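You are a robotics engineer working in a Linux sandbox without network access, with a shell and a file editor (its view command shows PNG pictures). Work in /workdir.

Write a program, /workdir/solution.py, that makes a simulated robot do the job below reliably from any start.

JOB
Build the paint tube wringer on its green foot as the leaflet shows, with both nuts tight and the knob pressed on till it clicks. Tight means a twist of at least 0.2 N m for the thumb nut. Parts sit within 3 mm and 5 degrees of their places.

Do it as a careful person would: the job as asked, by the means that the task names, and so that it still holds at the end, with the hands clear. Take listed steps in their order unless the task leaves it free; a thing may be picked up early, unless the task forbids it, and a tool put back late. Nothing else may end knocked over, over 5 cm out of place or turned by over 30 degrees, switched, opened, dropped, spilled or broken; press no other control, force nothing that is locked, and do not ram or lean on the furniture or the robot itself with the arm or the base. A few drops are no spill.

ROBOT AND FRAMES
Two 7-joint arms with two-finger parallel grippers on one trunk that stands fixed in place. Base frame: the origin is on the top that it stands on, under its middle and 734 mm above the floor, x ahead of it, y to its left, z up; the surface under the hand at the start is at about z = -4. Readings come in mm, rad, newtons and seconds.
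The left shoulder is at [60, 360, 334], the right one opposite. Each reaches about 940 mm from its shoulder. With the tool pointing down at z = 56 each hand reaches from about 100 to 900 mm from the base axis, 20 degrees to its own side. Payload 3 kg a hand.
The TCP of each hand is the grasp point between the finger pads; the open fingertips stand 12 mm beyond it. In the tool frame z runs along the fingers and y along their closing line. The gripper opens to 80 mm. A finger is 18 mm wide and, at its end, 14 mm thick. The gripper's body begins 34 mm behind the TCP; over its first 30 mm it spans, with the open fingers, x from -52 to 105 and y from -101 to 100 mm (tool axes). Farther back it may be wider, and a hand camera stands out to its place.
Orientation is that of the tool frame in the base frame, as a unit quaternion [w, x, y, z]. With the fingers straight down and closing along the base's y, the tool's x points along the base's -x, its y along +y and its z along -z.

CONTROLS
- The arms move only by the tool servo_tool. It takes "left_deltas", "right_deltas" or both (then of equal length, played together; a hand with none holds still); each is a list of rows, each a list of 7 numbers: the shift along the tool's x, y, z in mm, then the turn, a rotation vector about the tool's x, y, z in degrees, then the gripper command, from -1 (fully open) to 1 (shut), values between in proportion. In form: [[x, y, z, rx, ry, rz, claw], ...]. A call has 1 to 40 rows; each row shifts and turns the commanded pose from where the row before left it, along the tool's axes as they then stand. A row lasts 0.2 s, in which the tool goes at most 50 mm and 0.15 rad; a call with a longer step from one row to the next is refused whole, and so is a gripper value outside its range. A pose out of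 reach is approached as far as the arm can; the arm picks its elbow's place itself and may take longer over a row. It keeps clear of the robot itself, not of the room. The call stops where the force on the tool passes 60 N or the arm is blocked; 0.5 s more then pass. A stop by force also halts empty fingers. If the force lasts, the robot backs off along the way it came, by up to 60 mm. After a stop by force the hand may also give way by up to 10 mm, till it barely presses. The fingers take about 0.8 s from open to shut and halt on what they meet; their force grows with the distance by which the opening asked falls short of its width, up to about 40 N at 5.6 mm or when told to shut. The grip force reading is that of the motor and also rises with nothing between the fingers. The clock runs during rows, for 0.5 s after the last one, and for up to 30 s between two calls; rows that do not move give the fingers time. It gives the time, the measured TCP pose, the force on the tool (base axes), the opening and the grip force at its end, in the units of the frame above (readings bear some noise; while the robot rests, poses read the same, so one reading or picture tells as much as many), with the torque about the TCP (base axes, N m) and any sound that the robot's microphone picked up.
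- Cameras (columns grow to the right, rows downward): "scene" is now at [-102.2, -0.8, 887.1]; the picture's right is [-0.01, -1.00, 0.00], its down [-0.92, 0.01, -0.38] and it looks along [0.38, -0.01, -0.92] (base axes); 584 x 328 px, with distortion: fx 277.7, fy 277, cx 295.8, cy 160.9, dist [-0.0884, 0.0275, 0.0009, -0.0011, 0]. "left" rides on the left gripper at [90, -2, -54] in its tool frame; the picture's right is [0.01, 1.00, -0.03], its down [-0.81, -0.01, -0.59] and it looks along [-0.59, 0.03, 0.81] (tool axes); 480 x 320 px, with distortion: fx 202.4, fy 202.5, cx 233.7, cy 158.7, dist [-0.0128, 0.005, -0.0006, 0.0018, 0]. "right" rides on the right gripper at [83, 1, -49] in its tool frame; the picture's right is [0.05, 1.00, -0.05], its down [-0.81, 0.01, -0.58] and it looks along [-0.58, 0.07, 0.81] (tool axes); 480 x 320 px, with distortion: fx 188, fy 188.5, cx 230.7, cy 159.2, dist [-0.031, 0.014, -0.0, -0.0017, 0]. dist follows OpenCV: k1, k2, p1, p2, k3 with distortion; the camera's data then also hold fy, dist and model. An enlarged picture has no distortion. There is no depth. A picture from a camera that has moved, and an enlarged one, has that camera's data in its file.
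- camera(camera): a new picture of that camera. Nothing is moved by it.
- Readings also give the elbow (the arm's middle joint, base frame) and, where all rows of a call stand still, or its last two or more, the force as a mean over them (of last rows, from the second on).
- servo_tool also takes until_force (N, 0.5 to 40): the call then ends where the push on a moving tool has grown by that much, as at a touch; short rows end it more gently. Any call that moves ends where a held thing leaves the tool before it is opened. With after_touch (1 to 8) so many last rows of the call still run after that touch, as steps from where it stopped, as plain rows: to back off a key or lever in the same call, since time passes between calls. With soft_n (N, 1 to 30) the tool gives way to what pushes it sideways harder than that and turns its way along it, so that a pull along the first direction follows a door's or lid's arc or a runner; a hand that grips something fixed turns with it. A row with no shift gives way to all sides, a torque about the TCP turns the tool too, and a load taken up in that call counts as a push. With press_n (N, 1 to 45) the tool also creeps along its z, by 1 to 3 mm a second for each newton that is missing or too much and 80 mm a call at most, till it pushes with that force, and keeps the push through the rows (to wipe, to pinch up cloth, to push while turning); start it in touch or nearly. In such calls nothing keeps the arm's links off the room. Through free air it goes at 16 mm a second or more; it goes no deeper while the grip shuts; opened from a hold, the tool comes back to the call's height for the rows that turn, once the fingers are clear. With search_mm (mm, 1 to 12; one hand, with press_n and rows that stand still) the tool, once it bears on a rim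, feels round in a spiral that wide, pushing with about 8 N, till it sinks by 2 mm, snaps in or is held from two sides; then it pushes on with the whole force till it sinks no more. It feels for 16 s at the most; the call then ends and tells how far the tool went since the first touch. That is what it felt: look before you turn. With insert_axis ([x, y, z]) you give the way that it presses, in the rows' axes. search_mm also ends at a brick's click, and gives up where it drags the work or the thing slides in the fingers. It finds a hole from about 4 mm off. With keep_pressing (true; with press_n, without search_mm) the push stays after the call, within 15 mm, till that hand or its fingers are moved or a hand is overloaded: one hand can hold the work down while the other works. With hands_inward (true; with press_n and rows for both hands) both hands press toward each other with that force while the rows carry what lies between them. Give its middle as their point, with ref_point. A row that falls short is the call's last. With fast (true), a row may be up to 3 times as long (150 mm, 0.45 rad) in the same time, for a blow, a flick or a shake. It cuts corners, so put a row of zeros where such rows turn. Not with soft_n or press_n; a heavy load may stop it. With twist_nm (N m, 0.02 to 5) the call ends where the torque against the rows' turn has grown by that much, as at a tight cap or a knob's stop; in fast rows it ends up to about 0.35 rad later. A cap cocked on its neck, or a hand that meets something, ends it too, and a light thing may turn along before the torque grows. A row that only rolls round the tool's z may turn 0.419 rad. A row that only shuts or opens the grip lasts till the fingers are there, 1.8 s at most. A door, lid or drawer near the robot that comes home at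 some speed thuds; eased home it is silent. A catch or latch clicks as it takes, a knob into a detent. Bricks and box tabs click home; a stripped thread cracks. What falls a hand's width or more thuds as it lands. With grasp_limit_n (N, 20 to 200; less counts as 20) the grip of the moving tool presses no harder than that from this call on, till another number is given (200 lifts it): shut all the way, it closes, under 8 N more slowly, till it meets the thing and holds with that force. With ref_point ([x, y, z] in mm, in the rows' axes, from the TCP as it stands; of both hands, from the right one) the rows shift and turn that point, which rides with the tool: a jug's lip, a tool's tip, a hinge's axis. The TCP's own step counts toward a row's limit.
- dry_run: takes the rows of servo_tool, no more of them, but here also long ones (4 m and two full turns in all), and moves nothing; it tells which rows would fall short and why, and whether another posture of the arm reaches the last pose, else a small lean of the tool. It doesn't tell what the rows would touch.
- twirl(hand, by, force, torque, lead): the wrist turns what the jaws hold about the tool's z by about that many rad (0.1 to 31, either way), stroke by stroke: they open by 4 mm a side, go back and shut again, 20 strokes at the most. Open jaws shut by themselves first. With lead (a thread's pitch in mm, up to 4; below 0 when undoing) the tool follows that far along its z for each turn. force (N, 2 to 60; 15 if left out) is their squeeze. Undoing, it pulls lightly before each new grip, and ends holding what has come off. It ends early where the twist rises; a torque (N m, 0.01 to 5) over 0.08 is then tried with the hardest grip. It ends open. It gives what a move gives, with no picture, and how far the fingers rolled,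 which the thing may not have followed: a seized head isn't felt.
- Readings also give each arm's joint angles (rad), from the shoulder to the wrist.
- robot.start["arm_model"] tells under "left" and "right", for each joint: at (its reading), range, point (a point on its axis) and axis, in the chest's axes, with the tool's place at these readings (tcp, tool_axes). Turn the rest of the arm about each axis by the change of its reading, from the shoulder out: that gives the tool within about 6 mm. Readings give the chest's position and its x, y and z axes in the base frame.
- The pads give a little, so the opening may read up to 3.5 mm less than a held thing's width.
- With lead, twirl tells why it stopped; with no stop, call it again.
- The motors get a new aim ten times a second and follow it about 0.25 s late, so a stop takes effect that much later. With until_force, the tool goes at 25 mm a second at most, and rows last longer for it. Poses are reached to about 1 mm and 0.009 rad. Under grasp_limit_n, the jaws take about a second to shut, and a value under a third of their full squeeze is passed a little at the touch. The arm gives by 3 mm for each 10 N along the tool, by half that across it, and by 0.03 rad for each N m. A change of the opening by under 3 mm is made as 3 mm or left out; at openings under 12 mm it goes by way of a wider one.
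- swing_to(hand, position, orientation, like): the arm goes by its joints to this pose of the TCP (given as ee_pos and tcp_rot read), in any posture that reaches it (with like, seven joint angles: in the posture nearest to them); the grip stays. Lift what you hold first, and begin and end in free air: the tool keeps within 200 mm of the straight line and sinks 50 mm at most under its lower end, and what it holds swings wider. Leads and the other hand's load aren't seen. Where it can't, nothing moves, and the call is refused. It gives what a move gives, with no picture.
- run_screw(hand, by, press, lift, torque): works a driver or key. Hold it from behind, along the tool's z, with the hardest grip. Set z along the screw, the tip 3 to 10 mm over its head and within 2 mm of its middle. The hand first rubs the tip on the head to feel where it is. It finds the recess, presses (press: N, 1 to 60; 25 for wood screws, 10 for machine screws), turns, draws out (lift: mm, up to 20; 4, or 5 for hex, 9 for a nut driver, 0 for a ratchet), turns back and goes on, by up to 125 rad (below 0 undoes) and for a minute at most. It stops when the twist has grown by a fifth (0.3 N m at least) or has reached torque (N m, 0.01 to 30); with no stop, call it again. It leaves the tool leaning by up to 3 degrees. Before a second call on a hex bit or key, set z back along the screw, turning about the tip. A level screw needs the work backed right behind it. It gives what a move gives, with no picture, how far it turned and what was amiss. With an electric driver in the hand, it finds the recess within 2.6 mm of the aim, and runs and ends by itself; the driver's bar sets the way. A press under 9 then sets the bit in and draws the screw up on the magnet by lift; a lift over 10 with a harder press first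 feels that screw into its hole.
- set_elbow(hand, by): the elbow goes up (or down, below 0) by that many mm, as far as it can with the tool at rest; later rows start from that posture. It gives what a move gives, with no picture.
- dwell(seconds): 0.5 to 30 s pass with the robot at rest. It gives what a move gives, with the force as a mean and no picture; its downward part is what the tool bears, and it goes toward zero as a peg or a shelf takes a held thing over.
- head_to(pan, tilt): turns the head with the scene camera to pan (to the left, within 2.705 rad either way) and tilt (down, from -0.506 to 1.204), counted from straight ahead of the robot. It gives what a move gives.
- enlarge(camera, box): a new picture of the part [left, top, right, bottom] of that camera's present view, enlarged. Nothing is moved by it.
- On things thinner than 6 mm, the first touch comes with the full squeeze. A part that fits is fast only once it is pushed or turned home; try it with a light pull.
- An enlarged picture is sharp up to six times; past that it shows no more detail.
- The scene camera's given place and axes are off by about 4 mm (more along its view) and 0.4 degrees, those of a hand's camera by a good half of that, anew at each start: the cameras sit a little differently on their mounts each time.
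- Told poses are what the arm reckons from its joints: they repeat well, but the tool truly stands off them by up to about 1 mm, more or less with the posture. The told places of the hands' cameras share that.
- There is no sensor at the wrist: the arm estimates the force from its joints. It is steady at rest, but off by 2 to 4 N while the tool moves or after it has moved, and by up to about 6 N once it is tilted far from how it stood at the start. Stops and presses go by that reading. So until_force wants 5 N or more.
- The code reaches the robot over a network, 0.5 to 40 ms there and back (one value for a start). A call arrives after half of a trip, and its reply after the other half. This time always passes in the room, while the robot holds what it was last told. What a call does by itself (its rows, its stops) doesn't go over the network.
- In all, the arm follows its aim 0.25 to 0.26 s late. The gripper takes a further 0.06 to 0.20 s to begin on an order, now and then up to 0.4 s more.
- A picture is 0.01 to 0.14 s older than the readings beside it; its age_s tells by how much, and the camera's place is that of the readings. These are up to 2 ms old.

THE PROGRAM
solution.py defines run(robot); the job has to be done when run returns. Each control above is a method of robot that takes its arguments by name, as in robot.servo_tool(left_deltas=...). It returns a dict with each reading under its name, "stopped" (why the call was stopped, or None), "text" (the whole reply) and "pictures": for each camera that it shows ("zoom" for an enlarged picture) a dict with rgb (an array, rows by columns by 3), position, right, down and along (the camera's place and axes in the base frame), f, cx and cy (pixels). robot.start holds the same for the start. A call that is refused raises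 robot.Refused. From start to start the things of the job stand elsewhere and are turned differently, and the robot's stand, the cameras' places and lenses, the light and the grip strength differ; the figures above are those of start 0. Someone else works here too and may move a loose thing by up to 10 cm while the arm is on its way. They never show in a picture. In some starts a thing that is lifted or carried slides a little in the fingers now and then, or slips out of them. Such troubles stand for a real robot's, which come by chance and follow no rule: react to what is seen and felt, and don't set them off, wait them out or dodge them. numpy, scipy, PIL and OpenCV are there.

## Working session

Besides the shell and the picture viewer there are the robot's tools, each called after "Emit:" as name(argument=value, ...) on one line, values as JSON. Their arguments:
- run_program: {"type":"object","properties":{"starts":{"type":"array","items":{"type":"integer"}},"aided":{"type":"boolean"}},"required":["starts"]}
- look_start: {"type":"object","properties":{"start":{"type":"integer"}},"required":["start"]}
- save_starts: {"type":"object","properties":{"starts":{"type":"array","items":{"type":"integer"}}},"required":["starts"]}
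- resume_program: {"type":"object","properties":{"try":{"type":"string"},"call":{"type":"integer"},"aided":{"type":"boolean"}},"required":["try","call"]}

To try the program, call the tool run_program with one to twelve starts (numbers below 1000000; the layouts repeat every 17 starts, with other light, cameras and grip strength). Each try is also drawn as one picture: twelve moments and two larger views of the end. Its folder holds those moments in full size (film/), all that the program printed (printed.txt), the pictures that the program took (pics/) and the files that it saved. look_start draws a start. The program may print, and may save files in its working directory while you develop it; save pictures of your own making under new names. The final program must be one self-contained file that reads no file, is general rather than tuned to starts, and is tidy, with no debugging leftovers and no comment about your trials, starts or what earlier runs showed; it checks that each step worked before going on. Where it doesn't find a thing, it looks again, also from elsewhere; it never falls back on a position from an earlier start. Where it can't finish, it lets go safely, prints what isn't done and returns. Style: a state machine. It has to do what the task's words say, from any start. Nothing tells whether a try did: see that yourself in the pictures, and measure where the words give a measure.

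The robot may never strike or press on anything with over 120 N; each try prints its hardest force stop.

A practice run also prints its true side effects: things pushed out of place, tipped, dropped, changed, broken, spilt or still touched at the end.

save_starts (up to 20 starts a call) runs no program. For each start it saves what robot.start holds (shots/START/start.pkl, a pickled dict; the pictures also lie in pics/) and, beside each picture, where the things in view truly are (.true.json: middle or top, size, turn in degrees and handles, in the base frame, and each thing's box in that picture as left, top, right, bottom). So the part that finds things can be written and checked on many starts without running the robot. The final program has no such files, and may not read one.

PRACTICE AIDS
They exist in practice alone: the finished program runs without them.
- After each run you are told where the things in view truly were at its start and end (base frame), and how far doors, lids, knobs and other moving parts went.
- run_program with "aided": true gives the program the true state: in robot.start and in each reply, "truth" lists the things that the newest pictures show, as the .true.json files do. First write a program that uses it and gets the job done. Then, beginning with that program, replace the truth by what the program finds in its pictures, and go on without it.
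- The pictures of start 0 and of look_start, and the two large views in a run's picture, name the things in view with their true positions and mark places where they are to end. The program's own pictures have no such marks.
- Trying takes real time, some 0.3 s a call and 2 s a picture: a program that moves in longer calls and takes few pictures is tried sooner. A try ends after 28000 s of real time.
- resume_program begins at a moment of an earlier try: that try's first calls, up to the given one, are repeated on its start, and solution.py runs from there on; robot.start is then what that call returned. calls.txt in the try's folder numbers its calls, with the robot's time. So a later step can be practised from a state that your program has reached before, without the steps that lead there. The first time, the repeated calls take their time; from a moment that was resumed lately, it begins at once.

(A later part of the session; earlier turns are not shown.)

Emit:
run_program(starts=[121,122,123,124,126,128,130,131,132,133,134,135])

```text
start 121: the program ran to its end; ended at 1030 s after 497 calls; force stops 1, the hardest at 60 N; side effects: none; picture: runs/045_start121/film.png
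truly, at the start (base frame, mm): brass saddle middle [269.0, -284.0, 4.0], turned 151.0 degrees; brass saddle middle [180.0, -293.0, 4.0], turned -136.0 degrees; spacer block middle [389.0, -296.0, 4.0], turned 30.0 degrees; spacer block middle [380.0, -529.0, 4.0], turned 86.0 degrees; top block middle [196.0, -456.0, -1.0], turned 131.0 degrees; top block middle [38.0, -749.0, -1.0], turned -100.0 degrees; drive roller middle [318.0, -148.0, 11.0], turned 25.0 degrees; top roller middle [365.0, -113.0, 11.0], turned 25.0 degrees; bridge plate middle [320.0, -706.0, 11.0], turned -71.0 degrees; thumb nut middle [304.0, -353.0, -3.0], turned 107.0 degrees; thumb nut middle [448.0, -695.0, -3.0], turned 22.0 degrees; winding knob middle [321.0, -815.0, 17.0], turned 123.0 degrees; bridge board middle [305.0, -751.0, -1.0], turned -71.0 degrees; head rail middle [420.0, 43.0, -4.0], turned -29.0 degrees; roller board middle [340.0, -126.0, -4.0], turned -65.0 degrees
truly, at the end (base frame, mm): brass saddle middle [306.0, -502.0, 15.0], turned 87.0 degrees; brass saddle middle [311.0, -405.0, 15.0], turned -93.0 degrees; spacer block middle [305.0, -502.0, 44.0], turned -93.0 degrees; spacer block middle [311.0, -406.0, 44.0], turned 87.0 degrees; top block middle [311.0, -405.0, 67.0], turned -93.0 degrees; top block middle [306.0, -503.0, 67.0], turned -93.0 degrees; drive roller middle [308.0, -464.0, 29.0], turned 177.0 degrees; top roller middle [308.0, -453.0, 57.0], turned 177.0 degrees; bridge plate middle [309.0, -454.0, 80.0], turned 87.0 degrees; thumb nut middle [297.0, -405.0, 91.0], turned -142.0 degrees; thumb nut middle [320.0, -503.0, 91.0], turned 167.0 degrees; winding knob middle [304.0, -530.0, 29.0], turned -3.0 degrees; easel base middle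 [379.0, 524.0, 7.0], turned -93.0 degrees
1573s 497 calls; [66] [66 178s] approach ASIDE top block [ 197. -456.   -1.] right cost 6.2 lean 30 | [117] [117 422s] approach ASIDE brass saddle [ 180. -292.    4.] left cost 6.2 lean 15 | [127] the fingers did not come round the brass saddle. | [497] The wringer is built.

start 122: the program ran to its end; ended at 945 s after 501 calls; force stops 0; side effects: none; picture: runs/045_start122/film.png
truly, at the start (base frame, mm): brass saddle middle [276.0, -212.0, 10.0], turned 147.0 degrees; brass saddle middle [147.0, -75.0, 10.0], turned -119.0 degrees; spacer block middle [429.0, -281.0, 10.0], turned -110.0 degrees; spacer block middle [233.0, -603.0, 10.0], turned 74.0 degrees; top block middle [520.0, -482.0, 4.0], turned 13.0 degrees; top block middle [184.0, -32.0, 4.0], turned 106.0 degrees; drive roller middle [397.0, -143.0, 17.0], turned 37.0 degrees; top roller middle [455.0, -146.0, 17.0], turned 165.0 degrees; bridge plate middle [432.0, -499.0, 15.0], turned 98.0 degrees; thumb nut middle [533.0, -705.0, 1.0], turned 159.0 degrees; thumb nut middle [338.0, -460.0, 9.0], turned 98.0 degrees; winding knob middle [342.0, -594.0, 23.0], turned 160.0 degrees; leaflet middle [628.0, -259.0, 118.0], turned -85.0 degrees; bridge board middle [370.0, -522.0, 2.0], turned -110.0 degrees; roller board middle [428.0, -139.0, 0.0], turned -105.0 degrees
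truly, at the end (base frame, mm): brass saddle middle [349.0, -378.0, 22.0], turned 94.0 degrees; brass saddle middle [341.0, -268.0, 22.0], turned -86.0 degrees; spacer block middle [340.0, -269.0, 54.0], turned -86.0 degrees; spacer block middle [348.0, -378.0, 54.0], turned 94.0 degrees; top block middle [349.0, -377.0, 81.0], turned 94.0 degrees; drive roller middle [346.0, -335.0, 38.0], turned -176.0 degrees; top roller middle [344.0, -323.0, 70.0], turned -176.0 degrees; bridge plate middle [345.0, -322.0, 95.0], turned -86.0 degrees; thumb nut middle [364.0, -377.0, 107.0], turned 22.0 degrees; thumb nut middle [325.0, -270.0, 107.0], turned -7.0 degrees; winding knob middle [351.0, -408.0, 38.0], turned 4.0 degrees; easel base middle [292.0, 656.0, 11.0], turned -86.0 degrees
1334s 501 calls; [102] the brass saddle needs another grasp. x2 | [186] no hand can get at the drive roller. | [501] The wringer is built.

start 123: the program ran to its end; ended at 1112 s after 581 calls; force stops 0; side effects: none; picture: runs/045_start123/film.png
truly, at the start (base frame, mm): brass saddle middle [257.0, 127.0, 8.0], turned -128.0 degrees; brass saddle middle [194.0, -19.0, 8.0], turned 144.0 degrees; spacer block middle [493.0, 444.0, 8.0], turned -73.0 degrees; spacer block middle [470.0, 124.0, 8.0], turned 144.0 degrees; top block middle [526.0, 342.0, 3.0], turned 139.0 degrees; top block middle [363.0, 6.0, 3.0], turned 78.0 degrees; drive roller middle [380.0, 272.0, 15.0], turned -10.0 degrees; top roller middle [447.0, 272.0, 15.0], turned 170.0 degrees; bridge plate middle [413.0, -130.0, 14.0], turned -87.0 degrees; thumb nut middle [108.0, -210.0, 0.0], turned 144.0 degrees; thumb nut middle [302.0, -318.0, 0.0], turned 13.0 degrees;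 winding knob middle [405.0, -234.0, 21.0], turned -179.0 degrees; leaflet middle [637.0, 73.0, 120.0], turned -97.0 degrees; head rail middle [485.0, 599.0, -2.0], turned -34.0 degrees; roller board middle [415.0, 278.0, -2.0], turned -100.0 degrees; bridge board middle [406.0, -153.0, 1.0], turned -91.0 degrees
truly, at the end (base frame, mm): spacer block middle [340.0, 40.0, 51.0], turned -97.0 degrees; spacer block middle [353.0, 147.0, 51.0], turned -97.0 degrees; top block middle [340.0, 40.0, 77.0], turned 83.0 degrees; drive roller middle [345.0, 82.0, 35.0], turned 173.0 degrees; top roller middle [346.0, 94.0, 66.0], turned -7.0 degrees; bridge plate middle [346.0, 94.0, 91.0], turned -97.0 degrees; thumb nut middle [337.0, 148.0, 103.0], turned -151.0 degrees; thumb nut middle [356.0, 39.0, 103.0], turned -68.0 degrees; winding knob middle [336.0, 11.0, 35.0], turned -7.0 degrees; steel cup middle [321.0, 664.0, 7.0], turned -111.0 degrees
1528s 581 calls; [54] [54 131s] approach ASIDE top block [363.   6.   2.] left cost 5.3 lean 15 | [119] the brass saddle slipped out of the fingers. | [141] the arm did not go the planned way. x3 | [160] [160 495s] approach ASIDE brass saddle [241. 110.  -3.] right cost 26.1 lean 1 | [227] the drive roller needs another grasp. | [268] the spacer block slipped out of the fingers. | [278] [278 766s] approach ASIDE spacer block [443. 116.   1.] left cost 27.1 lean 0 | [581] The wringer is built.

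start 124: the program ran to its end; ended at 871 s after 442 calls; force stops 0; side effects: none; picture: runs/045_start124/film.png
truly, at the start (base frame, mm): brass saddle middle [104.0, 215.0, 14.0], turned 115.0 degrees; brass saddle middle [193.0, 181.0, 14.0], turned -10.0 degrees; spacer block middle [167.0, -87.0, 14.0], turned 11.0 degrees; spacer block middle [300.0, 188.0, 14.0], turned -35.0 degrees; top block middle [413.0, -31.0, 9.0], turned -49.0 degrees; top block middle [498.0, -273.0, 9.0], turned -118.0 degrees; drive roller middle [301.0, 305.0, 21.0], turned -1.0 degrees; top roller middle [364.0, 332.0, 21.0], turned 3.0 degrees; bridge plate middle [347.0, -212.0, 21.0], turned 76.0 degrees; thumb nut middle [212.0, 50.0, 6.0], turned -1.0 degrees; thumb nut middle [99.0, -227.0, 6.0], turned 113.0 degrees; winding knob middle [324.0, -315.0, 27.0], turned 141.0 degrees; leaflet middle [574.0, 83.0, 136.0], turned -87.0 degrees; head rail middle [449.0, 599.0, 5.0], turned -28.0 degrees; roller board middle [331.0, 331.0, 5.0], turned -87.0 degrees; steel cup middle [269.0, 584.0, 13.0], turned -129.0 degrees
truly, at the end (base frame, mm): brass saddle middle [325.0, 1.0, 26.0], turned -90.0 degrees; spacer block middle [325.0, 101.0, 55.0], turned -90.0 degrees; top block middle [325.0, 101.0, 79.0], turned -91.0 degrees; drive roller middle [325.0, 40.0, 40.0], turned 179.0 degrees; top roller middle [325.0, 51.0, 69.0], turned 180.0 degrees; bridge plate middle [325.0, 51.0, 93.0], turned 90.0 degrees; thumb nut middle [339.0, 1.0, 103.0], turned -154.0 degrees; thumb nut middle [310.0, 101.0, 103.0], turned 62.0 degrees; winding knob middle [324.0, -27.0, 40.0], turned 179.0 degrees; steel cup middle [269.0, 584.0, 13.0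], turned -129.0 degrees
1126s 442 calls; [442] The wringer is built.

start 126: the program ran to its end; ended at 956 s after 554 calls; force stops 1, the hardest at 70 N; side effects: none; picture: runs/045_start126/film.png
truly, at the start (base frame, mm): brass saddle middle [405.0, -308.0, 10.0], turned -122.0 degrees; brass saddle middle [260.0, -405.0, 10.0], turned -78.0 degrees; spacer block middle [194.0, 43.0, 10.0], turned 35.0 degrees; spacer block middle [534.0, -469.0, 10.0], turned 168.0 degrees; top block middle [258.0, -102.0, 4.0], turned -123.0 degrees; drive roller middle [358.0, 33.0, 16.0], turned -172.0 degrees; top roller middle [414.0, 52.0, 16.0], turned -172.0 degrees; bridge plate middle [455.0, -451.0, 16.0], turned -80.0 degrees; thumb nut middle [198.0, -91.0, 1.0], turned 90.0 degrees; thumb nut middle [333.0, -341.0, 1.0], turned 112.0 degrees; winding knob middle [446.0, -567.0, 24.0], turned 10.0 degrees; leaflet middle [614.0, -153.0, 119.0], turned -87.0 degrees; roller board middle [385.0, 48.0, -1.0], turned -82.0 degrees; bridge board middle [434.0, -493.0, 3.0], turned -80.0 degrees
truly, at the end (base frame, mm): brass saddle middle [343.0, -254.0, 23.0], turned 96.0 degrees; brass saddle middle [331.0, -144.0, 23.0], turned 96.0 degrees; spacer block middle [343.0, -253.0, 55.0], turned 97.0 degrees; spacer block middle [331.0, -143.0, 55.0], turned -84.0 degrees; drive roller middle [338.0, -211.0, 38.0], turned -174.0 degrees; bridge plate middle [337.0, -198.0, 97.0], turned 96.0 degrees; thumb nut middle [359.0, -251.0, 109.0], turned 89.0 degrees; thumb nut middle [315.0, -145.0, 109.0], turned -107.0 degrees; winding knob middle [346.0, -284.0, 38.0], turned 6.0 degrees; clamp bar middle [352.0, 553.0, 9.0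], turned -84.0 degrees; ledge middle [257.0, 543.0, 10.0], turned -84.0 degrees; clamp rest middle [360.0, 554.0, 0.0], turned -84.0 degrees
1296s 554 calls; [77] the brass saddle slipped out of the fingers. x2 | [291] the left spacer block is not fast in its place. | [554] The wringer is built.

start 128: the program ran to its end; ended at 883 s after 445 calls; force stops 0; side effects: none; picture: runs/045_start128/film.png
truly, at the start (base frame, mm): brass saddle middle [223.0, 143.0, 8.0], turned 134.0 degrees; brass saddle middle [446.0, 106.0, 8.0], turned 174.0 degrees; spacer block middle [408.0, 178.0, 8.0], turned 101.0 degrees; spacer block middle [297.0, 285.0, 8.0], turned -180.0 degrees; top block middle [164.0, 64.0, 3.0], turned 3.0 degrees; top block middle [333.0, -213.0, 10.0], turned -66.0 degrees; drive roller middle [425.0, 314.0, 14.0], turned 5.0 degrees; top roller middle [489.0, 332.0, 14.0], turned 5.0 degrees; bridge plate middle [430.0, -152.0, 14.0], turned -145.0 degrees; thumb nut middle [281.0, -356.0, 0.0], turned -85.0 degrees; thumb nut middle [168.0, -127.0, 0.0], turned 107.0 degrees; winding knob middle [362.0, -244.0, 21.0], turned 71.0 degrees; leaflet middle [635.0, 49.0, 122.0], turned -94.0 degrees; roller board middle [457.0, 329.0, -2.0], turned -85.0 degrees; head rail middle [526.0, 620.0, -2.0], turned 26.0 degrees; steel cup middle [368.0, 692.0, 8.0], turned -55.0 degrees
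truly, at the end (base frame, mm): brass saddle middle [350.0, 28.0, 20.0], turned -96.0 degrees; spacer block middle [351.0, 28.0, 51.0], turned -95.0 degrees; drive roller middle [354.0, 69.0, 35.0], turned 174.0 degrees; top roller middle [355.0, 80.0, 66.0], turned 175.0 degrees; bridge plate middle [354.0, 80.0, 91.0], turned -95.0 degrees; thumb nut middle [344.0, 134.0, 102.0], turned 44.0 degrees; thumb nut middle [366.0, 26.0, 102.0], turned -91.0 degrees; winding knob middle [347.0, -2.0, 35.0], turned -6.0 degrees; steel cup middle [285.0, 632.0, 8.0], turned -67.0 degrees
1218s 445 calls; [445] The wringer is built.

start 130: the program ran to its end; ended at 932 s after 505 calls; force stops 0; side effects: none; picture: runs/045_start130/film.png
truly, at the start (base frame, mm): brass saddle middle [179.0, -41.0, 9.0], turned 152.0 degrees; brass saddle middle [395.0, -99.0, 9.0], turned 96.0 degrees; spacer block middle [200.0, 240.0, 9.0], turned 0.0 degrees; spacer block middle [170.0, -216.0, 9.0], turned -30.0 degrees; top block middle [326.0, 319.0, 4.0], turned 103.0 degrees; drive roller middle [308.0, 140.0, 15.0], turned -165.0 degrees; top roller middle [364.0, 167.0, 15.0], turned -165.0 degrees; bridge plate middle [442.0, -290.0, 14.0], turned -112.0 degrees; thumb nut middle [455.0, 23.0, 1.0], turned -132.0 degrees; thumb nut middle [460.0, -45.0, 1.0], turned -144.0 degrees; winding knob middle [369.0, -384.0, 23.0], turned -22.0 degrees; leaflet middle [622.0, 14.0, 135.0], turned -87.0 degrees; roller board middle [333.0, 159.0, -2.0], turned -75.0 degrees; bridge board middle [400.0, -313.0, 1.0], turned -112.0 degrees
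truly, at the end (base frame, mm): brass saddle middle [353.0, -77.0, 22.0], turned -86.0 degrees; brass saddle middle [344.0, 34.0, 22.0], turned -85.0 degrees; spacer block middle [354.0, -77.0, 54.0], turned 95.0 degrees; top block middle [354.0, -77.0, 81.0], turned -85.0 degrees; drive roller middle [350.0, -33.0, 38.0], turned -176.0 degrees; top roller middle [349.0, -21.0, 70.0], turned -176.0 degrees; bridge plate middle [348.0, -22.0, 97.0], turned -85.0 degrees; thumb nut middle [370.0, -76.0, 108.0], turned -51.0 degrees; thumb nut middle [328.0, 33.0, 108.0], turned -54.0 degrees; winding knob middle [356.0, -108.0, 38.0], turned 5.0 degrees; head rail middle [375.0, 542.0, -1.0], turned 5.0 degrees
1292s 505 calls; [189] the spacer block slipped out of the fingers. | [505] The wringer is built.

start 131: the program ran to its end; ended at 850 s after 441 calls; force stops 0; side effects: none; picture: runs/045_start131/film.png
truly, at the start (base frame, mm): brass saddle middle [212.0, -73.0, 10.0], turned 101.0 degrees; brass saddle middle [97.0, -122.0, 10.0], turned -167.0 degrees; spacer block middle [63.0, 151.0, 10.0], turned -39.0 degrees; spacer block middle [228.0, -350.0, 10.0], turned -48.0 degrees; top block middle [415.0, 120.0, 5.0], turned -117.0 degrees; top block middle [156.0, -163.0, 5.0], turned 23.0 degrees; drive roller middle [449.0, -269.0, 17.0], turned 23.0 degrees; top roller middle [398.0, -304.0, 17.0], turned -157.0 degrees; bridge plate middle [288.0, 165.0, 17.0], turned 97.0 degrees; thumb nut middle [347.0, -325.0, 2.0], turned -36.0 degrees; thumb nut middle [471.0, -38.0, 2.0], turned -133.0 degrees; winding knob middle [302.0, 256.0, 23.0], turned 4.0 degrees; leaflet middle [611.0, 11.0, 122.0], turned -85.0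 degrees; roller board middle [426.0, -291.0, 1.0], turned 113.0 degrees
truly, at the end (base frame, mm): brass saddle middle [351.0, -92.0, 21.0], turned 96.0 degrees; spacer block middle [352.0, -92.0, 50.0], turned 96.0 degrees; top block middle [352.0, -92.0, 74.0], turned -84.0 degrees; drive roller middle [347.0, -53.0, 35.0], turned -174.0 degrees; top roller middle [347.0, -43.0, 64.0], turned -174.0 degrees; bridge plate middle [347.0, -43.0, 87.0], turned 96.0 degrees; thumb nut middle [327.0, 5.0, 98.0], turned 144.0 degrees; thumb nut middle [366.0, -90.0, 98.0], turned 0.0 degrees; winding knob middle [354.0, -119.0, 35.0], turned 6.0 degrees; ledge middle [290.0, 686.0, 11.0], turned -68.0 degrees
1212s 441 calls; [441] The wringer is built.

start 132: the program ran to its end; ended at 1057 s after 548 calls; force stops 0; side effects: none; picture: runs/045_start132/film.png
truly, at the start (base frame, mm): brass saddle middle [160.0, 145.0, 8.0], turned 17.0 degrees; brass saddle middle [427.0, 22.0, 8.0], turned -58.0 degrees; spacer block middle [233.0, 282.0, 8.0], turned 38.0 degrees; spacer block middle [136.0, -202.0, 8.0], turned -113.0 degrees; top block middle [281.0, 229.0, 2.0], turned -88.0 degrees; top block middle [206.0, 108.0, 2.0], turned 16.0 degrees; drive roller middle [351.0, 392.0, 15.0], turned 158.0 degrees; top roller middle [415.0, 380.0, 15.0], turned 158.0 degrees; bridge plate middle [388.0, -160.0, 13.0], turned -118.0 degrees; thumb nut middle [164.0, 27.0, -1.0], turned 99.0 degrees; thumb nut middle [548.0, -244.0, -1.0], turned 100.0 degrees; winding knob middle [317.0, -238.0, 21.0], turned 152.0 degrees; leaflet middle [601.0, 141.0, 130.0], turned -88.0 degrees; roller board middle [385.0, 392.0, -3.0],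 turned -112.0 degrees; head rail middle [364.0, 691.0, -2.0], turned 2.0 degrees
truly, at the end (base frame, mm): brass saddle middle [320.0, 73.0, 21.0], turned -88.0 degrees; spacer block middle [320.0, 73.0, 53.0], turned 93.0 degrees; top block middle [315.0, 185.0, 80.0], turned -88.0 degrees; top block middle [320.0, 74.0, 80.0], turned 92.0 degrees; drive roller middle [318.0, 115.0, 36.0], turned -178.0 degrees; top roller middle [318.0, 129.0, 68.0], turned -177.0 degrees; bridge plate middle [318.0, 129.0, 95.0], turned -87.0 degrees; thumb nut middle [299.0, 184.0, 106.0], turned 99.0 degrees; thumb nut middle [335.0, 74.0, 106.0], turned 175.0 degrees; winding knob middle [321.0, 40.0, 36.0], turned 2.0 degrees
1466s 548 calls; [187] the right spacer block is not fast in its place. x2 | [252] the spacer block needs another grasp. | [498] the arm did not go the planned way. | [548] The wringer is built.

start 133: the program ran to its end; ended at 1124 s after 596 calls; force stops 0; side effects: none; picture: runs/045_start133/film.png
truly, at the start (base frame, mm): brass saddle middle [129.0, 167.0, 9.0], turned -120.0 degrees; brass saddle middle [216.0, 4.0, 9.0], turned -92.0 degrees; spacer block middle [198.0, 429.0, 9.0], turned 141.0 degrees; spacer block middle [280.0, -263.0, 9.0], turned -132.0 degrees; top block middle [383.0, 220.0, 4.0], turned 37.0 degrees; top block middle [270.0, 45.0, 4.0], turned -87.0 degrees; drive roller middle [328.0, -106.0, 15.0], turned 166.0 degrees; top roller middle [387.0, -107.0, 15.0], turned -14.0 degrees; bridge plate middle [330.0, 468.0, 16.0], turned 78.0 degrees; thumb nut middle [125.0, -152.0, 1.0], turned 44.0 degrees; thumb nut middle [132.0, -90.0, 1.0], turned 157.0 degrees; winding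 knob middle [306.0, 366.0, 23.0], turned -178.0 degrees; leaflet middle [525.0, 208.0, 126.0], turned -90.0 degrees; roller board middle [359.0, -100.0, -1.0], turned -104.0 degrees
truly, at the end (base frame, mm): brass saddle middle [267.0, 222.0, 22.0], turned 91.0 degrees; brass saddle middle [269.0, 113.0, 22.0], turned -89.0 degrees; spacer block middle [267.0, 222.0, 54.0], turned 91.0 degrees; spacer block middle [269.0, 112.0, 54.0], turned -89.0 degrees; drive roller middle [268.0, 156.0, 37.0], turned 1.0 degrees; bridge plate middle [268.0, 168.0, 95.0], turned -89.0 degrees; thumb nut middle [252.0, 222.0, 107.0], turned 143.0 degrees; thumb nut middle [285.0, 113.0, 107.0], turned -98.0 degrees; winding knob middle [269.0, 82.0, 37.0], turned 1.0 degrees
1567s 596 calls; [111] the brass saddle slipped out of the fingers. | [123] [123 302s] approach ASIDE brass saddle [147. 206. -11.] right cost 31.4 lean 17 | [135] the jaws missed the brass saddle. | [137] [137 345s] approach ASIDE brass saddle [143. 203.   1.] right cost 33.5 lean 15 | [177] the brass saddle has to be taken anew. | [219] the left brass saddle is not fast in its place. | [558] the knob needs another grasp. x2 | [596] The wringer is built.

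start 134: the program ran to its end; ended at 917 s after 449 calls; force stops 0; side effects: none; picture: runs/045_start134/film.png
truly, at the start (base frame, mm): brass saddle middle [372.0, -318.0, 12.0], turned 88.0 degrees; brass saddle middle [134.0, 179.0, 12.0], turned -26.0 degrees; spacer block middle [406.0, 198.0, 12.0], turned -127.0 degrees; spacer block middle [238.0, -260.0, 12.0], turned -159.0 degrees; top block middle [421.0, 109.0, 7.0], turned 61.0 degrees; top block middle [285.0, 272.0, 7.0], turned 108.0 degrees; drive roller middle [349.0, 326.0, 19.0], turned 3.0 degrees; top roller middle [413.0, 342.0, 19.0], turned 3.0 degrees; bridge plate middle [480.0, -97.0, 20.0], turned -109.0 degrees; thumb nut middle [375.0, -17.0, 4.0], turned -42.0 degrees; thumb nut middle [463.0, 50.0, 4.0], turned -64.0 degrees; winding knob middle [482.0, -221.0, 26.0], turned -162.0 degrees; leaflet middle [605.0, 130.0, 125.0], turned -83.0 degrees; bridge board middle [459.0, -154.0, 6.0], turned -72.0 degrees; roller board middle [381.0, 340.0, 2.0], turned -87.0 degrees
truly, at the end (base frame, mm): brass saddle middle [343.0, 34.0, 24.0], turned 95.0 degrees; spacer block middle [343.0, 35.0, 56.0], turned -84.0 degrees; top block middle [332.0, 142.0, 82.0], turned 96.0 degrees; drive roller middle [339.0, 77.0, 40.0], turned -174.0 degrees; top roller middle [338.0, 88.0, 71.0], turned 6.0 degrees; bridge plate middle [338.0, 88.0, 96.0], turned -84.0 degrees; thumb nut middle [316.0, 140.0, 108.0], turned 17.0 degrees; thumb nut middle [358.0, 36.0, 108.0], turned -114.0 degrees; winding knob middle [345.0, 5.0, 40.0], turned 6.0 degrees; steel cup middle [247.0, 584.0, 13.0], turned -96.0 degrees
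1278s 449 calls; [57] the brass saddle needs another grasp. | [95] the brass saddle slipped out of the fingers. | [449] The wringer is built.

start 135: the program ran to its end; ended at 912 s after 454 calls; force stops 0; side effects: none; picture: runs/045_start135/film.png
truly, at the start (base frame, mm): brass saddle middle [164.0, -117.0, 15.0], turned -120.0 degrees; brass saddle middle [211.0, 73.0, 15.0], turned -32.0 degrees; spacer block middle [324.0, 316.0, 15.0], turned 64.0 degrees; spacer block middle [246.0, -4.0, 15.0], turned 76.0 degrees; top block middle [322.0, 263.0, 10.0], turned -88.0 degrees; top block middle [170.0, 15.0, 10.0], turned 174.0 degrees; drive roller middle [420.0, 241.0, 21.0], turned -7.0 degrees; top roller middle [486.0, 245.0, 21.0], turned -7.0 degrees; bridge plate middle [381.0, -269.0, 22.0], turned -111.0 degrees; thumb nut middle [390.0, -108.0, 7.0], turned 30.0 degrees; thumb nut middle [481.0, 112.0, 7.0], turned 28.0 degrees; winding knob middle [393.0, -375.0, 29.0], turned 28.0 degrees; bridge board middle [356.0, -304.0, 9.0], turned -62.0 degrees; leaflet middle [622.0, -25.0, 125.0], turned -96.0 degrees; roller board middle [454.0, 248.0, 5.0], turned -97.0 degrees
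truly, at the end (base frame, mm): brass saddle middle [334.0, -46.0, 28.0], turned -96.0 degrees; spacer block middle [333.0, -46.0, 60.0], turned 83.0 degrees; drive roller middle [338.0, -3.0, 44.0], turned 173.0 degrees; top roller middle [340.0, 8.0, 76.0], turned 174.0 degrees; bridge plate middle [340.0, 8.0, 102.0], turned -97.0 degrees; thumb nut middle [330.0, 65.0, 113.0], turned -133.0 degrees; thumb nut middle [350.0, -48.0, 113.0], turned -1.0 degrees; winding knob middle [330.0, -77.0, 44.0], turned 173.0 degrees; steel cup middle [357.0, 605.0, 15.0], turned -103.0 degrees; steel cup middle [343.0, 488.0, 15.0], turned -91.0 degrees
1234s 454 calls; [454] The wringer is built.
```

```bash
cd /workdir; for s in 121 126; do echo == $s; grep -n -B6 -A4 -i -E 'STOP.*(60 N|passed|blocked|limit)' runs/045_start$s/log.txt | grep -v scan_ | cut -c1-260; done; for s in 123 132; do echo == $s; grep -n -B6 -A2 'planned way' runs/045_start$s/log.txt | grep -v scan_ | cut -c1-300; done; grep -h STOP runs/045_start*/log.txt | sed -E 's/row [0-9]+ \((left|right) hand\)//' | cut -c1-150 | sort | uniq -c | sort -rn
```

```text
== 121
39-[71 196s] grasp
40-   024 near top block d [-0.1 -0.2 -2.2] [-0.1 -0.3  0.1] sup 0.66/150 
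41-[77 206s] carry
42-   025 held top block d [0.4 0.7 1.2] [ 0.8  0.8 -0.1] sup 0.92/110 -0.049
43-[81 220s] set_down
44-   026 held top block d [-0.  -0.1 -0.5] [-0.1  0.4 -0.2] sup 0.90/111 -0.049
45:   STOP servo_tool stopped in row 1 (right hand): the force on the tool passed its limit at 60 N (the readings are from after the stop); the commanded pose is now the measured one
46-   027 part top block d [1.6 2.5 0.2] [-0.1  0.1 -0.3] sup 0.91/150 0.883
47-[87 232s] choose
48-[87 320s] approach right brass saddle [ 269. -284.    3.] right cost 7.6 lean 30
49-[89 336s] inspect
== 126
336-   from [ 1.52 -0.71 -1.51  2.83  1.84 -0.43 -0.55] to [ 1.37  0.48 -1.19  2.88  1.92  0.71 -0.18] [ 355. -364.   40.]
337-[536 1246s] align
338-   147 held knob d [-0.2 -0.2  0.1] [-0.2 -0.   0.1] sup 0.87/168 -0.398
339-   148 foot foot d [-0.7 -0.3 -0.6] [-0.  -0.   0.1] sup 0.65/74 0.52/74 0.609
340-[541 1249s] press_knob
341-   advanced 8.5 [1.7 0.2 4.1]
342:   STOP servo_tool stopped in row 2 (right hand): the force on the tool passed its limit at 70 N (the readings are from after the stop); the commanded pose is now the measured one
343-   felt 1.03340819452126 [ 2.4 -5.9 -8.6] False
344-   STOP servo_tool stopped in row 11 (right hand): the force on the tool changed by as much as was asked; the commanded pose now lies on the row's line, as far along as the tool got
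345-    heard: snap
346-   advanced 0.3 [-0.4 -2.5  3.5]
== 123
85-   REFUSED swing_to it found no way there; nothing moved
86-   from [-0.65  0.86  1.87  2.69 -1.35  1.35 -3.51] to [-0.79  0.66  1.65  2.82 -1.47  0.94 -3.49] [261.  81. 114.]
87-   REFUSED swing_to it found no way there; nothing moved
88-   from [-0.72  0.76  1.76  2.76 -1.41  1.14 -3.5 ] to [-0.79  0.66  1.65  2.82 -1.47  0.94 -3.49] [261.  81. 114.]
89-   REFUSED swing_to it found no way there; nothing moved
90-   from [-0.76  0.7   1.71  2.79 -1.44  1.03 -3.49] to [-0.79  0.66  1.65  2.82 -1.47  0.94 -3.49] [261.  81. 114.]
91:Hitch: the arm did not go the planned way.
92-[141 370s] recover
93-[142 371s] choose
--
97-   REFUSED swing_to it found no way there; nothing moved
98-   from [-0.6   0.34  1.54  2.78 -1.37  0.68 -3.45] to [-0.5   0.27  1.44  2.82 -1.37  0.66 -3.5 ] [250.  88.  84.]
99-   REFUSED swing_to it found no way there; nothing moved
100-   from [-0.55  0.3   1.48  2.8  -1.37  0.67 -3.48] to [-0.5   0.27  1.44  2.82 -1.37  0.66 -3.5 ] [250.  88.  84.]
101-   REFUSED swing_to it found no way there; nothing moved
102-   from [-0.52  0.28  1.46  2.81 -1.37  0.66 -3.49] to [-0.5   0.27  1.44  2.82 -1.37  0.66 -3.5 ] [250.  88.  84.]
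103:Hitch: the arm did not go the planned way.
104-[151 407s] recover
105-[152 408s] choose
--
109-   REFUSED swing_to it found no way there; nothing moved
110-   from [-0.56  0.83  1.48  2.77 -1.55  1.23 -3.53] to [-0.67  1.21  1.45  2.86 -1.78  1.59 -3.55] [246. 114.  72.]
111-   REFUSED swing_to it found no way there; nothing moved
112-   from [-0.61  0.96  1.46  2.82 -1.65  1.35 -3.53] to [-0.67  1.21  1.45  2.86 -1.78  1.59 -3.55] [246. 114.  72.]
113-   REFUSED swing_to it found no way there; nothing moved
114-   from [-0.61  0.96  1.46  2.82 -1.65  1.35 -3.53] to [-0.64  1.09  1.46  2.84 -1.72  1.47 -3.54] [247. 110.  73.]
115:Hitch: the arm did not go the planned way.
116-[159 445s] recover
117-[160 446s] choose
== 132
321-   REFUSED swing_to it found no way there; nothing moved
322-   from [ 1.35 -0.08 -0.87  2.75  1.61  0.34  0.25] to [ 1.52 -0.23 -1.28  2.98  2.18  0.21  0.1 ] [ 299. -274.   77.]
323-   REFUSED swing_to it found no way there; nothing moved
324-   from [ 1.47 -0.17 -1.12  2.87  1.91  0.27  0.16] to [ 1.52 -0.23 -1.28  2.98  2.18  0.21  0.1 ] [ 299. -274.   77.]
325-   REFUSED swing_to it found no way there; nothing moved
326-   from [ 1.49 -0.21 -1.19  2.93  2.04  0.24  0.14] to [ 1.52 -0.23 -1.28  2.98  2.18  0.21  0.1 ] [ 299. -274.   77.]
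327:Hitch: the arm did not go the planned way.
328-[498 1378s] recover
329-[499 1379s] choose
     48    STOP servo_tool stopped in : the force on the tool changed by as much as was asked; the commanded pose now lies on the row's line, as far along as 
     24    STOP twirl the twist at the wrist rose to the torque asked for
     12    STOP servo_tool stopped in : it sank and bears again, or is held from two sides; the commanded pose is now the measured one
      4    STOP servo_tool stopped in : the held thing left the tool; the commanded pose is now the measured one
      2    STOP swing_to stopped (right hand): the held thing left the tool; the commanded pose is now the measured one
      1    STOP swing_to stopped (left hand): the held thing left the tool; the commanded pose is now the measured one
      1    STOP servo_tool stopped in : the force on the tool passed its limit at 70 N (the readings are from after the stop); the commanded pose is now the m
      1    STOP servo_tool stopped in : the force on the tool passed its limit at 60 N (the readings are from after the stop); the commanded pose is now the m
```

```bash
cd /workdir; sed -n 1,380p src/k_job.py
```

```text
# ---------------------------------------------------------------------------------------- the job

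MOST_HITCHES = 24       # for one part
EASY = 8.0              # a plan that costs less than this needs no detour
MOST_SHIFTS = 6         # of parts to free spots, for one part
ROLLER_CLEAR = 17.0     # a block this far over its place is clear of the roller under it
DITHER = (0.0, 0.0, 1.3, -1.3)      # sideways, for each try at a seat with the same grip


class Hitch(Exception):
    """A step did not work out. By its weight it counts toward giving up."""

    def __init__(self, text, weight=1.0):
        super().__init__(text)
        self.weight = weight


class Job:
    """The state machine. Each state is a method that returns the next one; a hitch leads to `recover`."""

    def __init__(self, robot):
        self.robot = robot
        self.room = Room([Hand(robot, name) for name in HANDS])
        self.head = None
        self.hand = self.room.hands[0]
        self.plan = self.thing = None
        self.seat = None            # where the thing is to go; None while it is only being put aside
        self.onward = None          # plans the way there
        self.reach = None           # the straight approach at hand
        self.target = None          # the thing's pose at the end of it
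        self.grip = None            # the thing's pose in the tool frame, while it is held
        self.first_view = None      # of the thing, from the start of the approach
        self.is_fast = False        # the nut's twist has been felt, or the knob's click heard
        self.roller_shifted = False
        self.way_back = None        # where the tool is in the open again, while it is close to things
        self.last_seen = None       # where a missing thing was
        self.failed = None          # the state in which the latest hitch came
        self.hitches = self.misses = self.shifts = 0

    def run(self, state):
        while state:
            trace(self, state)  # DEV
            try:
                state = state()
            except (Hitch, self.robot.Refused) as hitch:
                print(f"Hitch: {hitch}.")
                self.hitches += getattr(hitch, "weight", 1.0)
                self.failed = self.failed if state == self.recover else state
                state = self.recover if self.hitches <= MOST_HITCHES else self.give_up

    # ---- states that find the kit

    def prepare(self):
        self.robot.head_to(pan=0.0, tilt=1.0)
        self.head = Camera(self.robot, "scene", self.robot.camera(camera="scene")["pictures"]["scene"])
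        for hand in self.room.hands:
            hand.move(nudged(hand.aim, max(400 - hand.pose[2, 3], 0) * Z - 80 * X), 200)
            self.park(hand)
            hand.rest()
            hand.handicap = 0.0 if hand.calibrate() else 6.0
            print('   handicap', hand.handicap, ps(hand.camera.error))  # DEV
        return self.seek_foot

    def seek_foot(self):
        room = self.room
        for swivel in (PARKED[0], -1.6):
            for hand in room.hands:
                hand.parked = np.array([swivel, *PARKED[1:]])
                self.park(hand)
            room.foot = find_foot(room, self.head.look, Overview(room, self.head.look()))
            if room.foot:
                break
        else:
            raise Hitch("the green foot is not to be seen")
        for hand in room.hands:
            in_the_way = hand.side * room.foot.place[1] > 190
            hand.parked = np.array([-1.6, *PARKED[1:]]) if in_the_way else PARKED
            self.park(hand)
        room.backdrop = find_backdrop(room, self.head.look)
        return self.measure_foot

    def measure_foot(self):
        """Measures the foot from several sides. Where the lines of sight meet tells the kit's scale."""
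        room, foot = self.room, self.room.foot
        eyes, poses = [], []
        seeds = [nudged(foot.pose, up * Z, angle * DEG * Z) for up in (-8, -4, 0, 4, 8) for angle in (-2, 0, 2)]
        for hand in self.vantages(foot.place + 40 * Z, 220):
            view = hand.look(foot.corners(), 12)
            score, pose = match(foot, view, [seeds], 20, doubts(8, 1.5))
            note('foot', Thing(FOOT, pose, foot.scale), [view], old=foot.pose)  # DEV
            if score > LEAST_SUPPORT:
                eyes.append(view.eye)
                poses.append(pose)
            if len(eyes) == 3:
                break
        if len(eyes) < 2 or np.ptp(eyes, axis=0).max() < 100:
            raise Hitch("the foot could not be measured")
        rays = np.array(poses)[:, :3, 3] - eyes
        spread = rays - rays.mean(0)
        growth = -np.sum(eyes * spread) / np.sum(spread ** 2)
        yaw = np.mean([turn_between(foot.pose, pose)[2] for pose in poses])
        print('   scale %.3f' % (foot.scale * growth), *(eyes + growth * rays))  # DEV
        room.scale, place = foot.scale * growth, (eyes + growth * rays).mean(0)
        room.foot = Thing(FOOT, nudged(foot.pose, place - foot.place, yaw * Z), room.scale)
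        room.table = room.foot.bottom(room.foot.pose)
        return self.true_up_head

    def true_up_head(self):
        """Finds the head camera's error from where it sees the foot."""
        head, foot = self.head, self.room.foot
        self.park_both()
        view = head.look(foot.corners(), 25)
        view = view.behind(self.room.blockers(view.eye, foot))
        score, pose = match(foot, view, [[foot.pose]], 20, doubts((5, 5, 0), 0))
        note('head', Thing(FOOT, pose, foot.scale), [view], self.room.table, foot.pose)  # DEV
        if score > LEAST_SUPPORT:
            head.error = inverse(head.told) @ foot.pose @ inverse(pose) @ head.told @ head.error
        return self.survey

    def survey(self):
        """Looks for the parts from the head."""
        room = self.room
        self.park_both()
        room.clutter = []
        for ahead, left in itertools.product((130, -130), (260, -260)):
            middle = room.foot.place + (ahead, left, 0)
            overview = Overview(room, self.head.look([middle - (150, 340, 0), middle + (150, 340, 0)]))
            overview.keep_within(room.foot.place, PARTS_WITHIN)
            overview.leave_out(room.decoys)
            scan(room, self.head.look, overview)
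            room.clutter += overview.clutter()
        return self.search if room.missing() else self.choose

    def search(self):
        """Looks for the missing parts with the hands, first where the head can't see."""
        room, eye = self.room, self.head.told[:3, 3]
        grid = room.grid(PARTS_WITHIN, 40)
        grid = grid[gaps(grid[:, None] + 15 * Z, room.stand + room.backdrop) > -10]
        odds = np.where(in_sight(eye, grid, room.blockers(eye), 15), 0.1, 1.0)
        odds /= 1 + (np.linalg.norm(grid - room.foot.place, axis=1) / 450) ** 8
        if self.last_seen is not None:
            odds += 9 * (np.linalg.norm(grid[:, :2] - self.last_seen[:2], axis=1) < 150)
        while room.missing() and odds.any():
            near = np.linalg.norm(grid[:, None] - grid, axis=2) < 150
            best = np.argmax(near @ odds * (odds > 0))
            if any(self.vantages(grid[best], 300, (20, 36))):
                view = self.scan_around(grid[best], 280)
                odds[view.behind(room.blockers(view.eye)).shows(grid, 20) & near[best]] = 0
            odds[np.linalg.norm(grid - grid[best], axis=1) < 60] = 0
        kind = room.open_seats()[0].kind
        if not room.loose(kind):
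            room.decoys = []
            raise Hitch(f"no {kind.name} is to be found", weight=7)
        return self.choose

    # ---- states that fetch a part

    def choose(self):
        """Plans the next part's way to its seat. Parts that are or will be hard to get at go to a free spot first."""
        room = self.room
        if not room.open_seats():
            return self.finish
        seat = room.open_seats()[0]
        things = room.next_things()
        if not things:
            return self.survey
        for thing in [] if room.strays() else room.loose():
            if not thing.may_wait and distance(thing.pose, room.foot.pose) < 200:
                thing.may_wait = True
                later, its_seat = room.at_turn_of(thing)
                direct = self.plan_mounting(later, [thing], its_seat, EASY)
                if self.adopt_detour(later, [thing], its_seat, direct):
                    return self.approach
        direct = self.plan_mounting(room, things, seat) if things[0].kind is seat.kind else None
        if self.adopt_detour(room, things, seat, direct):
            return self.approach
        if direct:
            self.adopt(direct, seat, self.mounting(seat))
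            return self.approach
        if self.adopt_detour(room, self.in_the_way_of(things[0]), seat, None):
            return self.approach
        return self.drag if self.failed == self.reconsider else self.reconsider

    def reconsider(self):
        """Takes a close look at parts that seem out of every hand's reach."""
        things = self.room.next_things()
        for hand in self.room.hands:
            hand.barred = []
        for thing in things:
            if thing in self.room.things and any(self.vantages(thing.place, 200)):
                self.look_round(thing)
        raise Hitch(f"no hand can get at the {things[0].kind.name}", weight=2)

    def drag(self):
        """Slides a part that can't be grasped into the open, with the shut fingers pressing on it."""
        room = self.room
        self.thing = thing = room.next_things()[0]
        step = Planner(room, self.hand, thing).slide_out()
        if step is None:
            raise Hitch(f"the {thing.kind.name} is shut in")
        hand, reach = self.bring_best_hand(thing, Planner.dragging, step)
        hand.set_jaws(0)
        self.way_back = reach.start
        self.move(nudged(reach.pose, 8 * unit(reach.way_out)), 50)
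        hand.move(nudged(reach.pose, -8 * unit(reach.way_out)), 10, until_force=5)
        hand.move(nudged(hand.aim, step), 30, press_n=8)
        thing.pose = nudged(thing.pose, (hand.pose - reach.pose)[:3, 3] * (1, 1, 0))
        hand.aim, self.way_back = hand.pose, nudged(hand.pose, reach.way_out)
        self.back_out()
        hand.set_jaws(WIDE_OPEN)
        self.failed, thing.failed_grasps, thing.way = None, [], None
        self.look_round(thing)
        return self.choose

    def approach(self):
        plan, hand = self.plan, self.plan.hand
        self.take_turn(hand)
        self.thing.failed_grasps.append((hand, plan.reach.pose))
        self.go_to(plan.reach)
        hand.set_jaws(plan.grasp.opening)
        return self.inspect

    def inspect(self):
        """Measures the thing and its neighbours from close by, as any of them may have been moved."""
        hand, thing = self.hand, self.thing
        self.first_view = self.look_round(thing)
        if not self.first_view:
            raise Hitch(f"the {thing.kind.name} is not where it was")
        reach = Planner(self.room, hand, thing).picking(self.plan.grasp)
        if not reach or distance(reach.start, hand.pose) > 40 or angle_between(reach.start, hand.pose) > 20 * DEG:
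            if not self.hitches:
                thing.failed_grasps.pop()
            raise Hitch(f"the {thing.kind.name} needs another grasp")
        self.reach, self.way_back = reach, hand.aim
        return self.grasp

    def grasp(self):
        hand, thing, grasp = self.hand, self.thing, self.plan.grasp
        if distance(self.reach.start, hand.pose) > 6:
            self.move(self.reach.start, 70)
        self.move(nudged(self.reach.pose, 24 * unit(self.reach.way_out)), 70)
        view = self.look_at(thing, 6)
        old = thing.pose  # DEV
        seeds = nearer_and_farther(thing.pose, self.first_view)
        _, thing.pose = best_fit(thing.shape, seeds, [self.first_view, view], doubts(3, (1, 1, 3)), reach=2.0)
        note('near', thing, [view], old=old)  # DEV
        if support(thing.shape, thing.pose, [view], slack=0.5) < 0.35:
            raise Hitch(f"the {thing.kind.name} has moved")
        pose = thing.pose @ inverse(grasp.before)
        if not hand.move(pose, 25, until_force=10):
            if distance(hand.pose, pose) > max(thing.kind.overhang, 2.0):
                raise Hitch(f"the fingers did not come round the {thing.kind.name}")
            self.move(nudged(hand.pose, 1.2 * Z), 25)
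        hand.set_jaws(0)
        if not -3.5 < hand.width - grasp.width < 2.5:
            hand.set_jaws(grasp.opening)
            raise Hitch(f"the jaws missed the {thing.kind.name}")
        self.grip, self.misses = inverse(hand.pose) @ pose @ grasp.after, 0
        self.is_fast = self.roller_shifted = False
        self.way_back = nudged(hand.aim, self.reach.way_out)
        if thing.way is None:
            self.move(nudged(hand.aim, 5 * Z), 25)
        thing.way = None
        self.back_out()
        return self.carry

    def carry(self):
        self.measure_grip()
        self.reach = self.onward(Planner(self.room, self.hand, self.thing), self.grip, self.plan.grasp.width)
        if not self.reach or (self.seat and self.misses >= len(DITHER)):
            self.seat, self.onward = None, self.setting_down(self.thing)
            self.hand.handicap += self.misses / 2
            raise Hitch(f"the {self.thing.kind.name} has to be taken anew")
        self.target = self.reach.pose @ self.grip
        self.go_to(self.reach)
        return self.align if self.seat else self.set_down

    def set_down(self):
        hand, thing = self.hand, self.thing
        self.measure_grip()
        self.way_back = hand.aim
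        height = thing.bottom(thing.pose) - self.room.table
        self.move(nudged(hand.aim, (18 - height) * Z), 70)
        hand.move(nudged(hand.aim, -18.5 * Z), 15, until_force=6)
        self.release()
        self.back_out()
        self.shifts += 1
        thing.failed_grasps = []
        if not relocate(self.room, thing, hand.look):
            self.lose(thing)
        return self.choose

    # ---- states that fit a part

    def align(self):
        """Lines the thing up with its seat, both seen by the same camera from the same place."""
        room, hand, seat = self.room, self.hand, self.seat
        hand.rest()
        self.measure_grip()
        dither = DITHER[self.misses] * unit(np.cross(hand.pose[:3, 1], room.way(seat)))
        self.target = self.thing.turned_like(self.foot_error() @ nudged(self.target, dither), self.thing.pose)
        end = self.target @ inverse(self.grip)
        if Planner(room, hand, self.thing).tool_gap([end], hand.width) < -2:
            self.miss("has slid in the fingers")
        self.way_back = nudged(end, self.reach.way_out)
        if not hand.move(nudged(end, self.reach.way_out - (HOVER - 5) * room.way(seat)), 40):
            self.miss("could not be lined up")
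        return {NUT: self.start_nut, KNOB: self.press_knob}.get(seat.kind, self.lower)

    def lower(self):
        """Lowers the thing into its seat, or so far down the posts that it slides the rest of the way.

        Once on the posts, a block is borne outward, so that it passes the roller's end.
        """
        seat, thing, goal = self.seat, self.thing, self.room.goal(self.seat)
        if seat.may_slide and self.work_down(max(ROLLER_CLEAR - (self.target - goal)[2, 3], 0)):
            self.target = nudged(self.target, 1.1 * self.outward())
            self.hand.move(nudged(self.hand.aim, 1.1 * self.outward()))
            self.work_down(0)
        elif not seat.may_slide:
            self.work_down(0)
        self.measure_grip()
        print('   lowered', ps(inverse(self.target) @ self.thing.pose), self.hand.force)  # DEV
        height = np.clip(thing.place[2], goal[2, 3], goal[2, 3] + seat.may_slide * self.room.scale)
        if not thing.is_near(nudged(self.target, (height - self.target[2, 3]) * Z), 4.5, 6):
            self.miss("caught on its way down")
        self.release()
        return self.check

    def shift_roller(self):
        """Shifts the roller along its axis, so that the block that rests on its end sinks into place."""
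        roller, self.roller_shifted = self.roller_under_thing(), True
        hand, reach = self.bring_best_hand(roller, Planner.holding)
        opening = 2 * roller.half[0] + JAW_PLAY
        hand.set_jaws(opening)
        self.way_back = reach.start
        self.move(self.foot_error() @ reach.pose, 25, until_force=12)
        hand.set_jaws(0, LIGHT_GRIP)
        hand.move(nudged(hand.aim, -1.7 * self.outward()), 8, until_force=8)
        hand.set_jaws(opening)
        return self.check

    def start_nut(self):
        """Lowers the nut over its stud as far as the thread, with a grip that lets the thread centre it."""
        self.hand.set_jaws(0, LIGHT_GRIP)
        self.advance(2, 8, 6)
        if self.short_of_target() > 9 and self.jaws_hold():
            self.hand.feel_in(-Z, 5)
            print('   felt', self.short_of_target(), self.hand.force)  # DEV
        self.measure_grip()
        if self.short_of_target() > 10:
            self.miss("did not go over its stud")
        self.release()
        return self.tighten

    def tighten(self):
        """Screws the nut down. One that went tight before it was down is first backed off."""
        self.back_out()
        hand, reach = self.bring_best_hand(self.thing, Planner.twirling, self.seat)
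        hand.set_jaws(NUT_OPENING)
        pose, self.way_back = self.foot_error() @ reach.pose, reach.start
        for angle in [-10] * self.is_fast + [31] * 5:
            self.move(pose, 25, until_force=12)
            stop = hand.twirl(angle, 15 + self.hitches)
            print('   at', hand.pose[:3, 3] - pose[:3, 3], turn_between(pose, hand.pose) / DEG)  # DEV
            pose = nudged(pose, rotation=turn_between(pose, hand.pose) * Z)
            self.way_back = nudged(pose, reach.way_out)
            hand.set_jaws(NUT_OPENING)
            if stop and angle > 0:
                break
        twist = re.search(r"(\d+\.\d+) N m", stop or "")
        self.is_fast = float(twist[1]) >= LEAST_TORQUE if twist else "torque asked for" in (stop or "")
        return self.check

    def press_knob(self):
        hand = self.hand
        hand.clicked = False
        self.advance(8, 8, 8)
```

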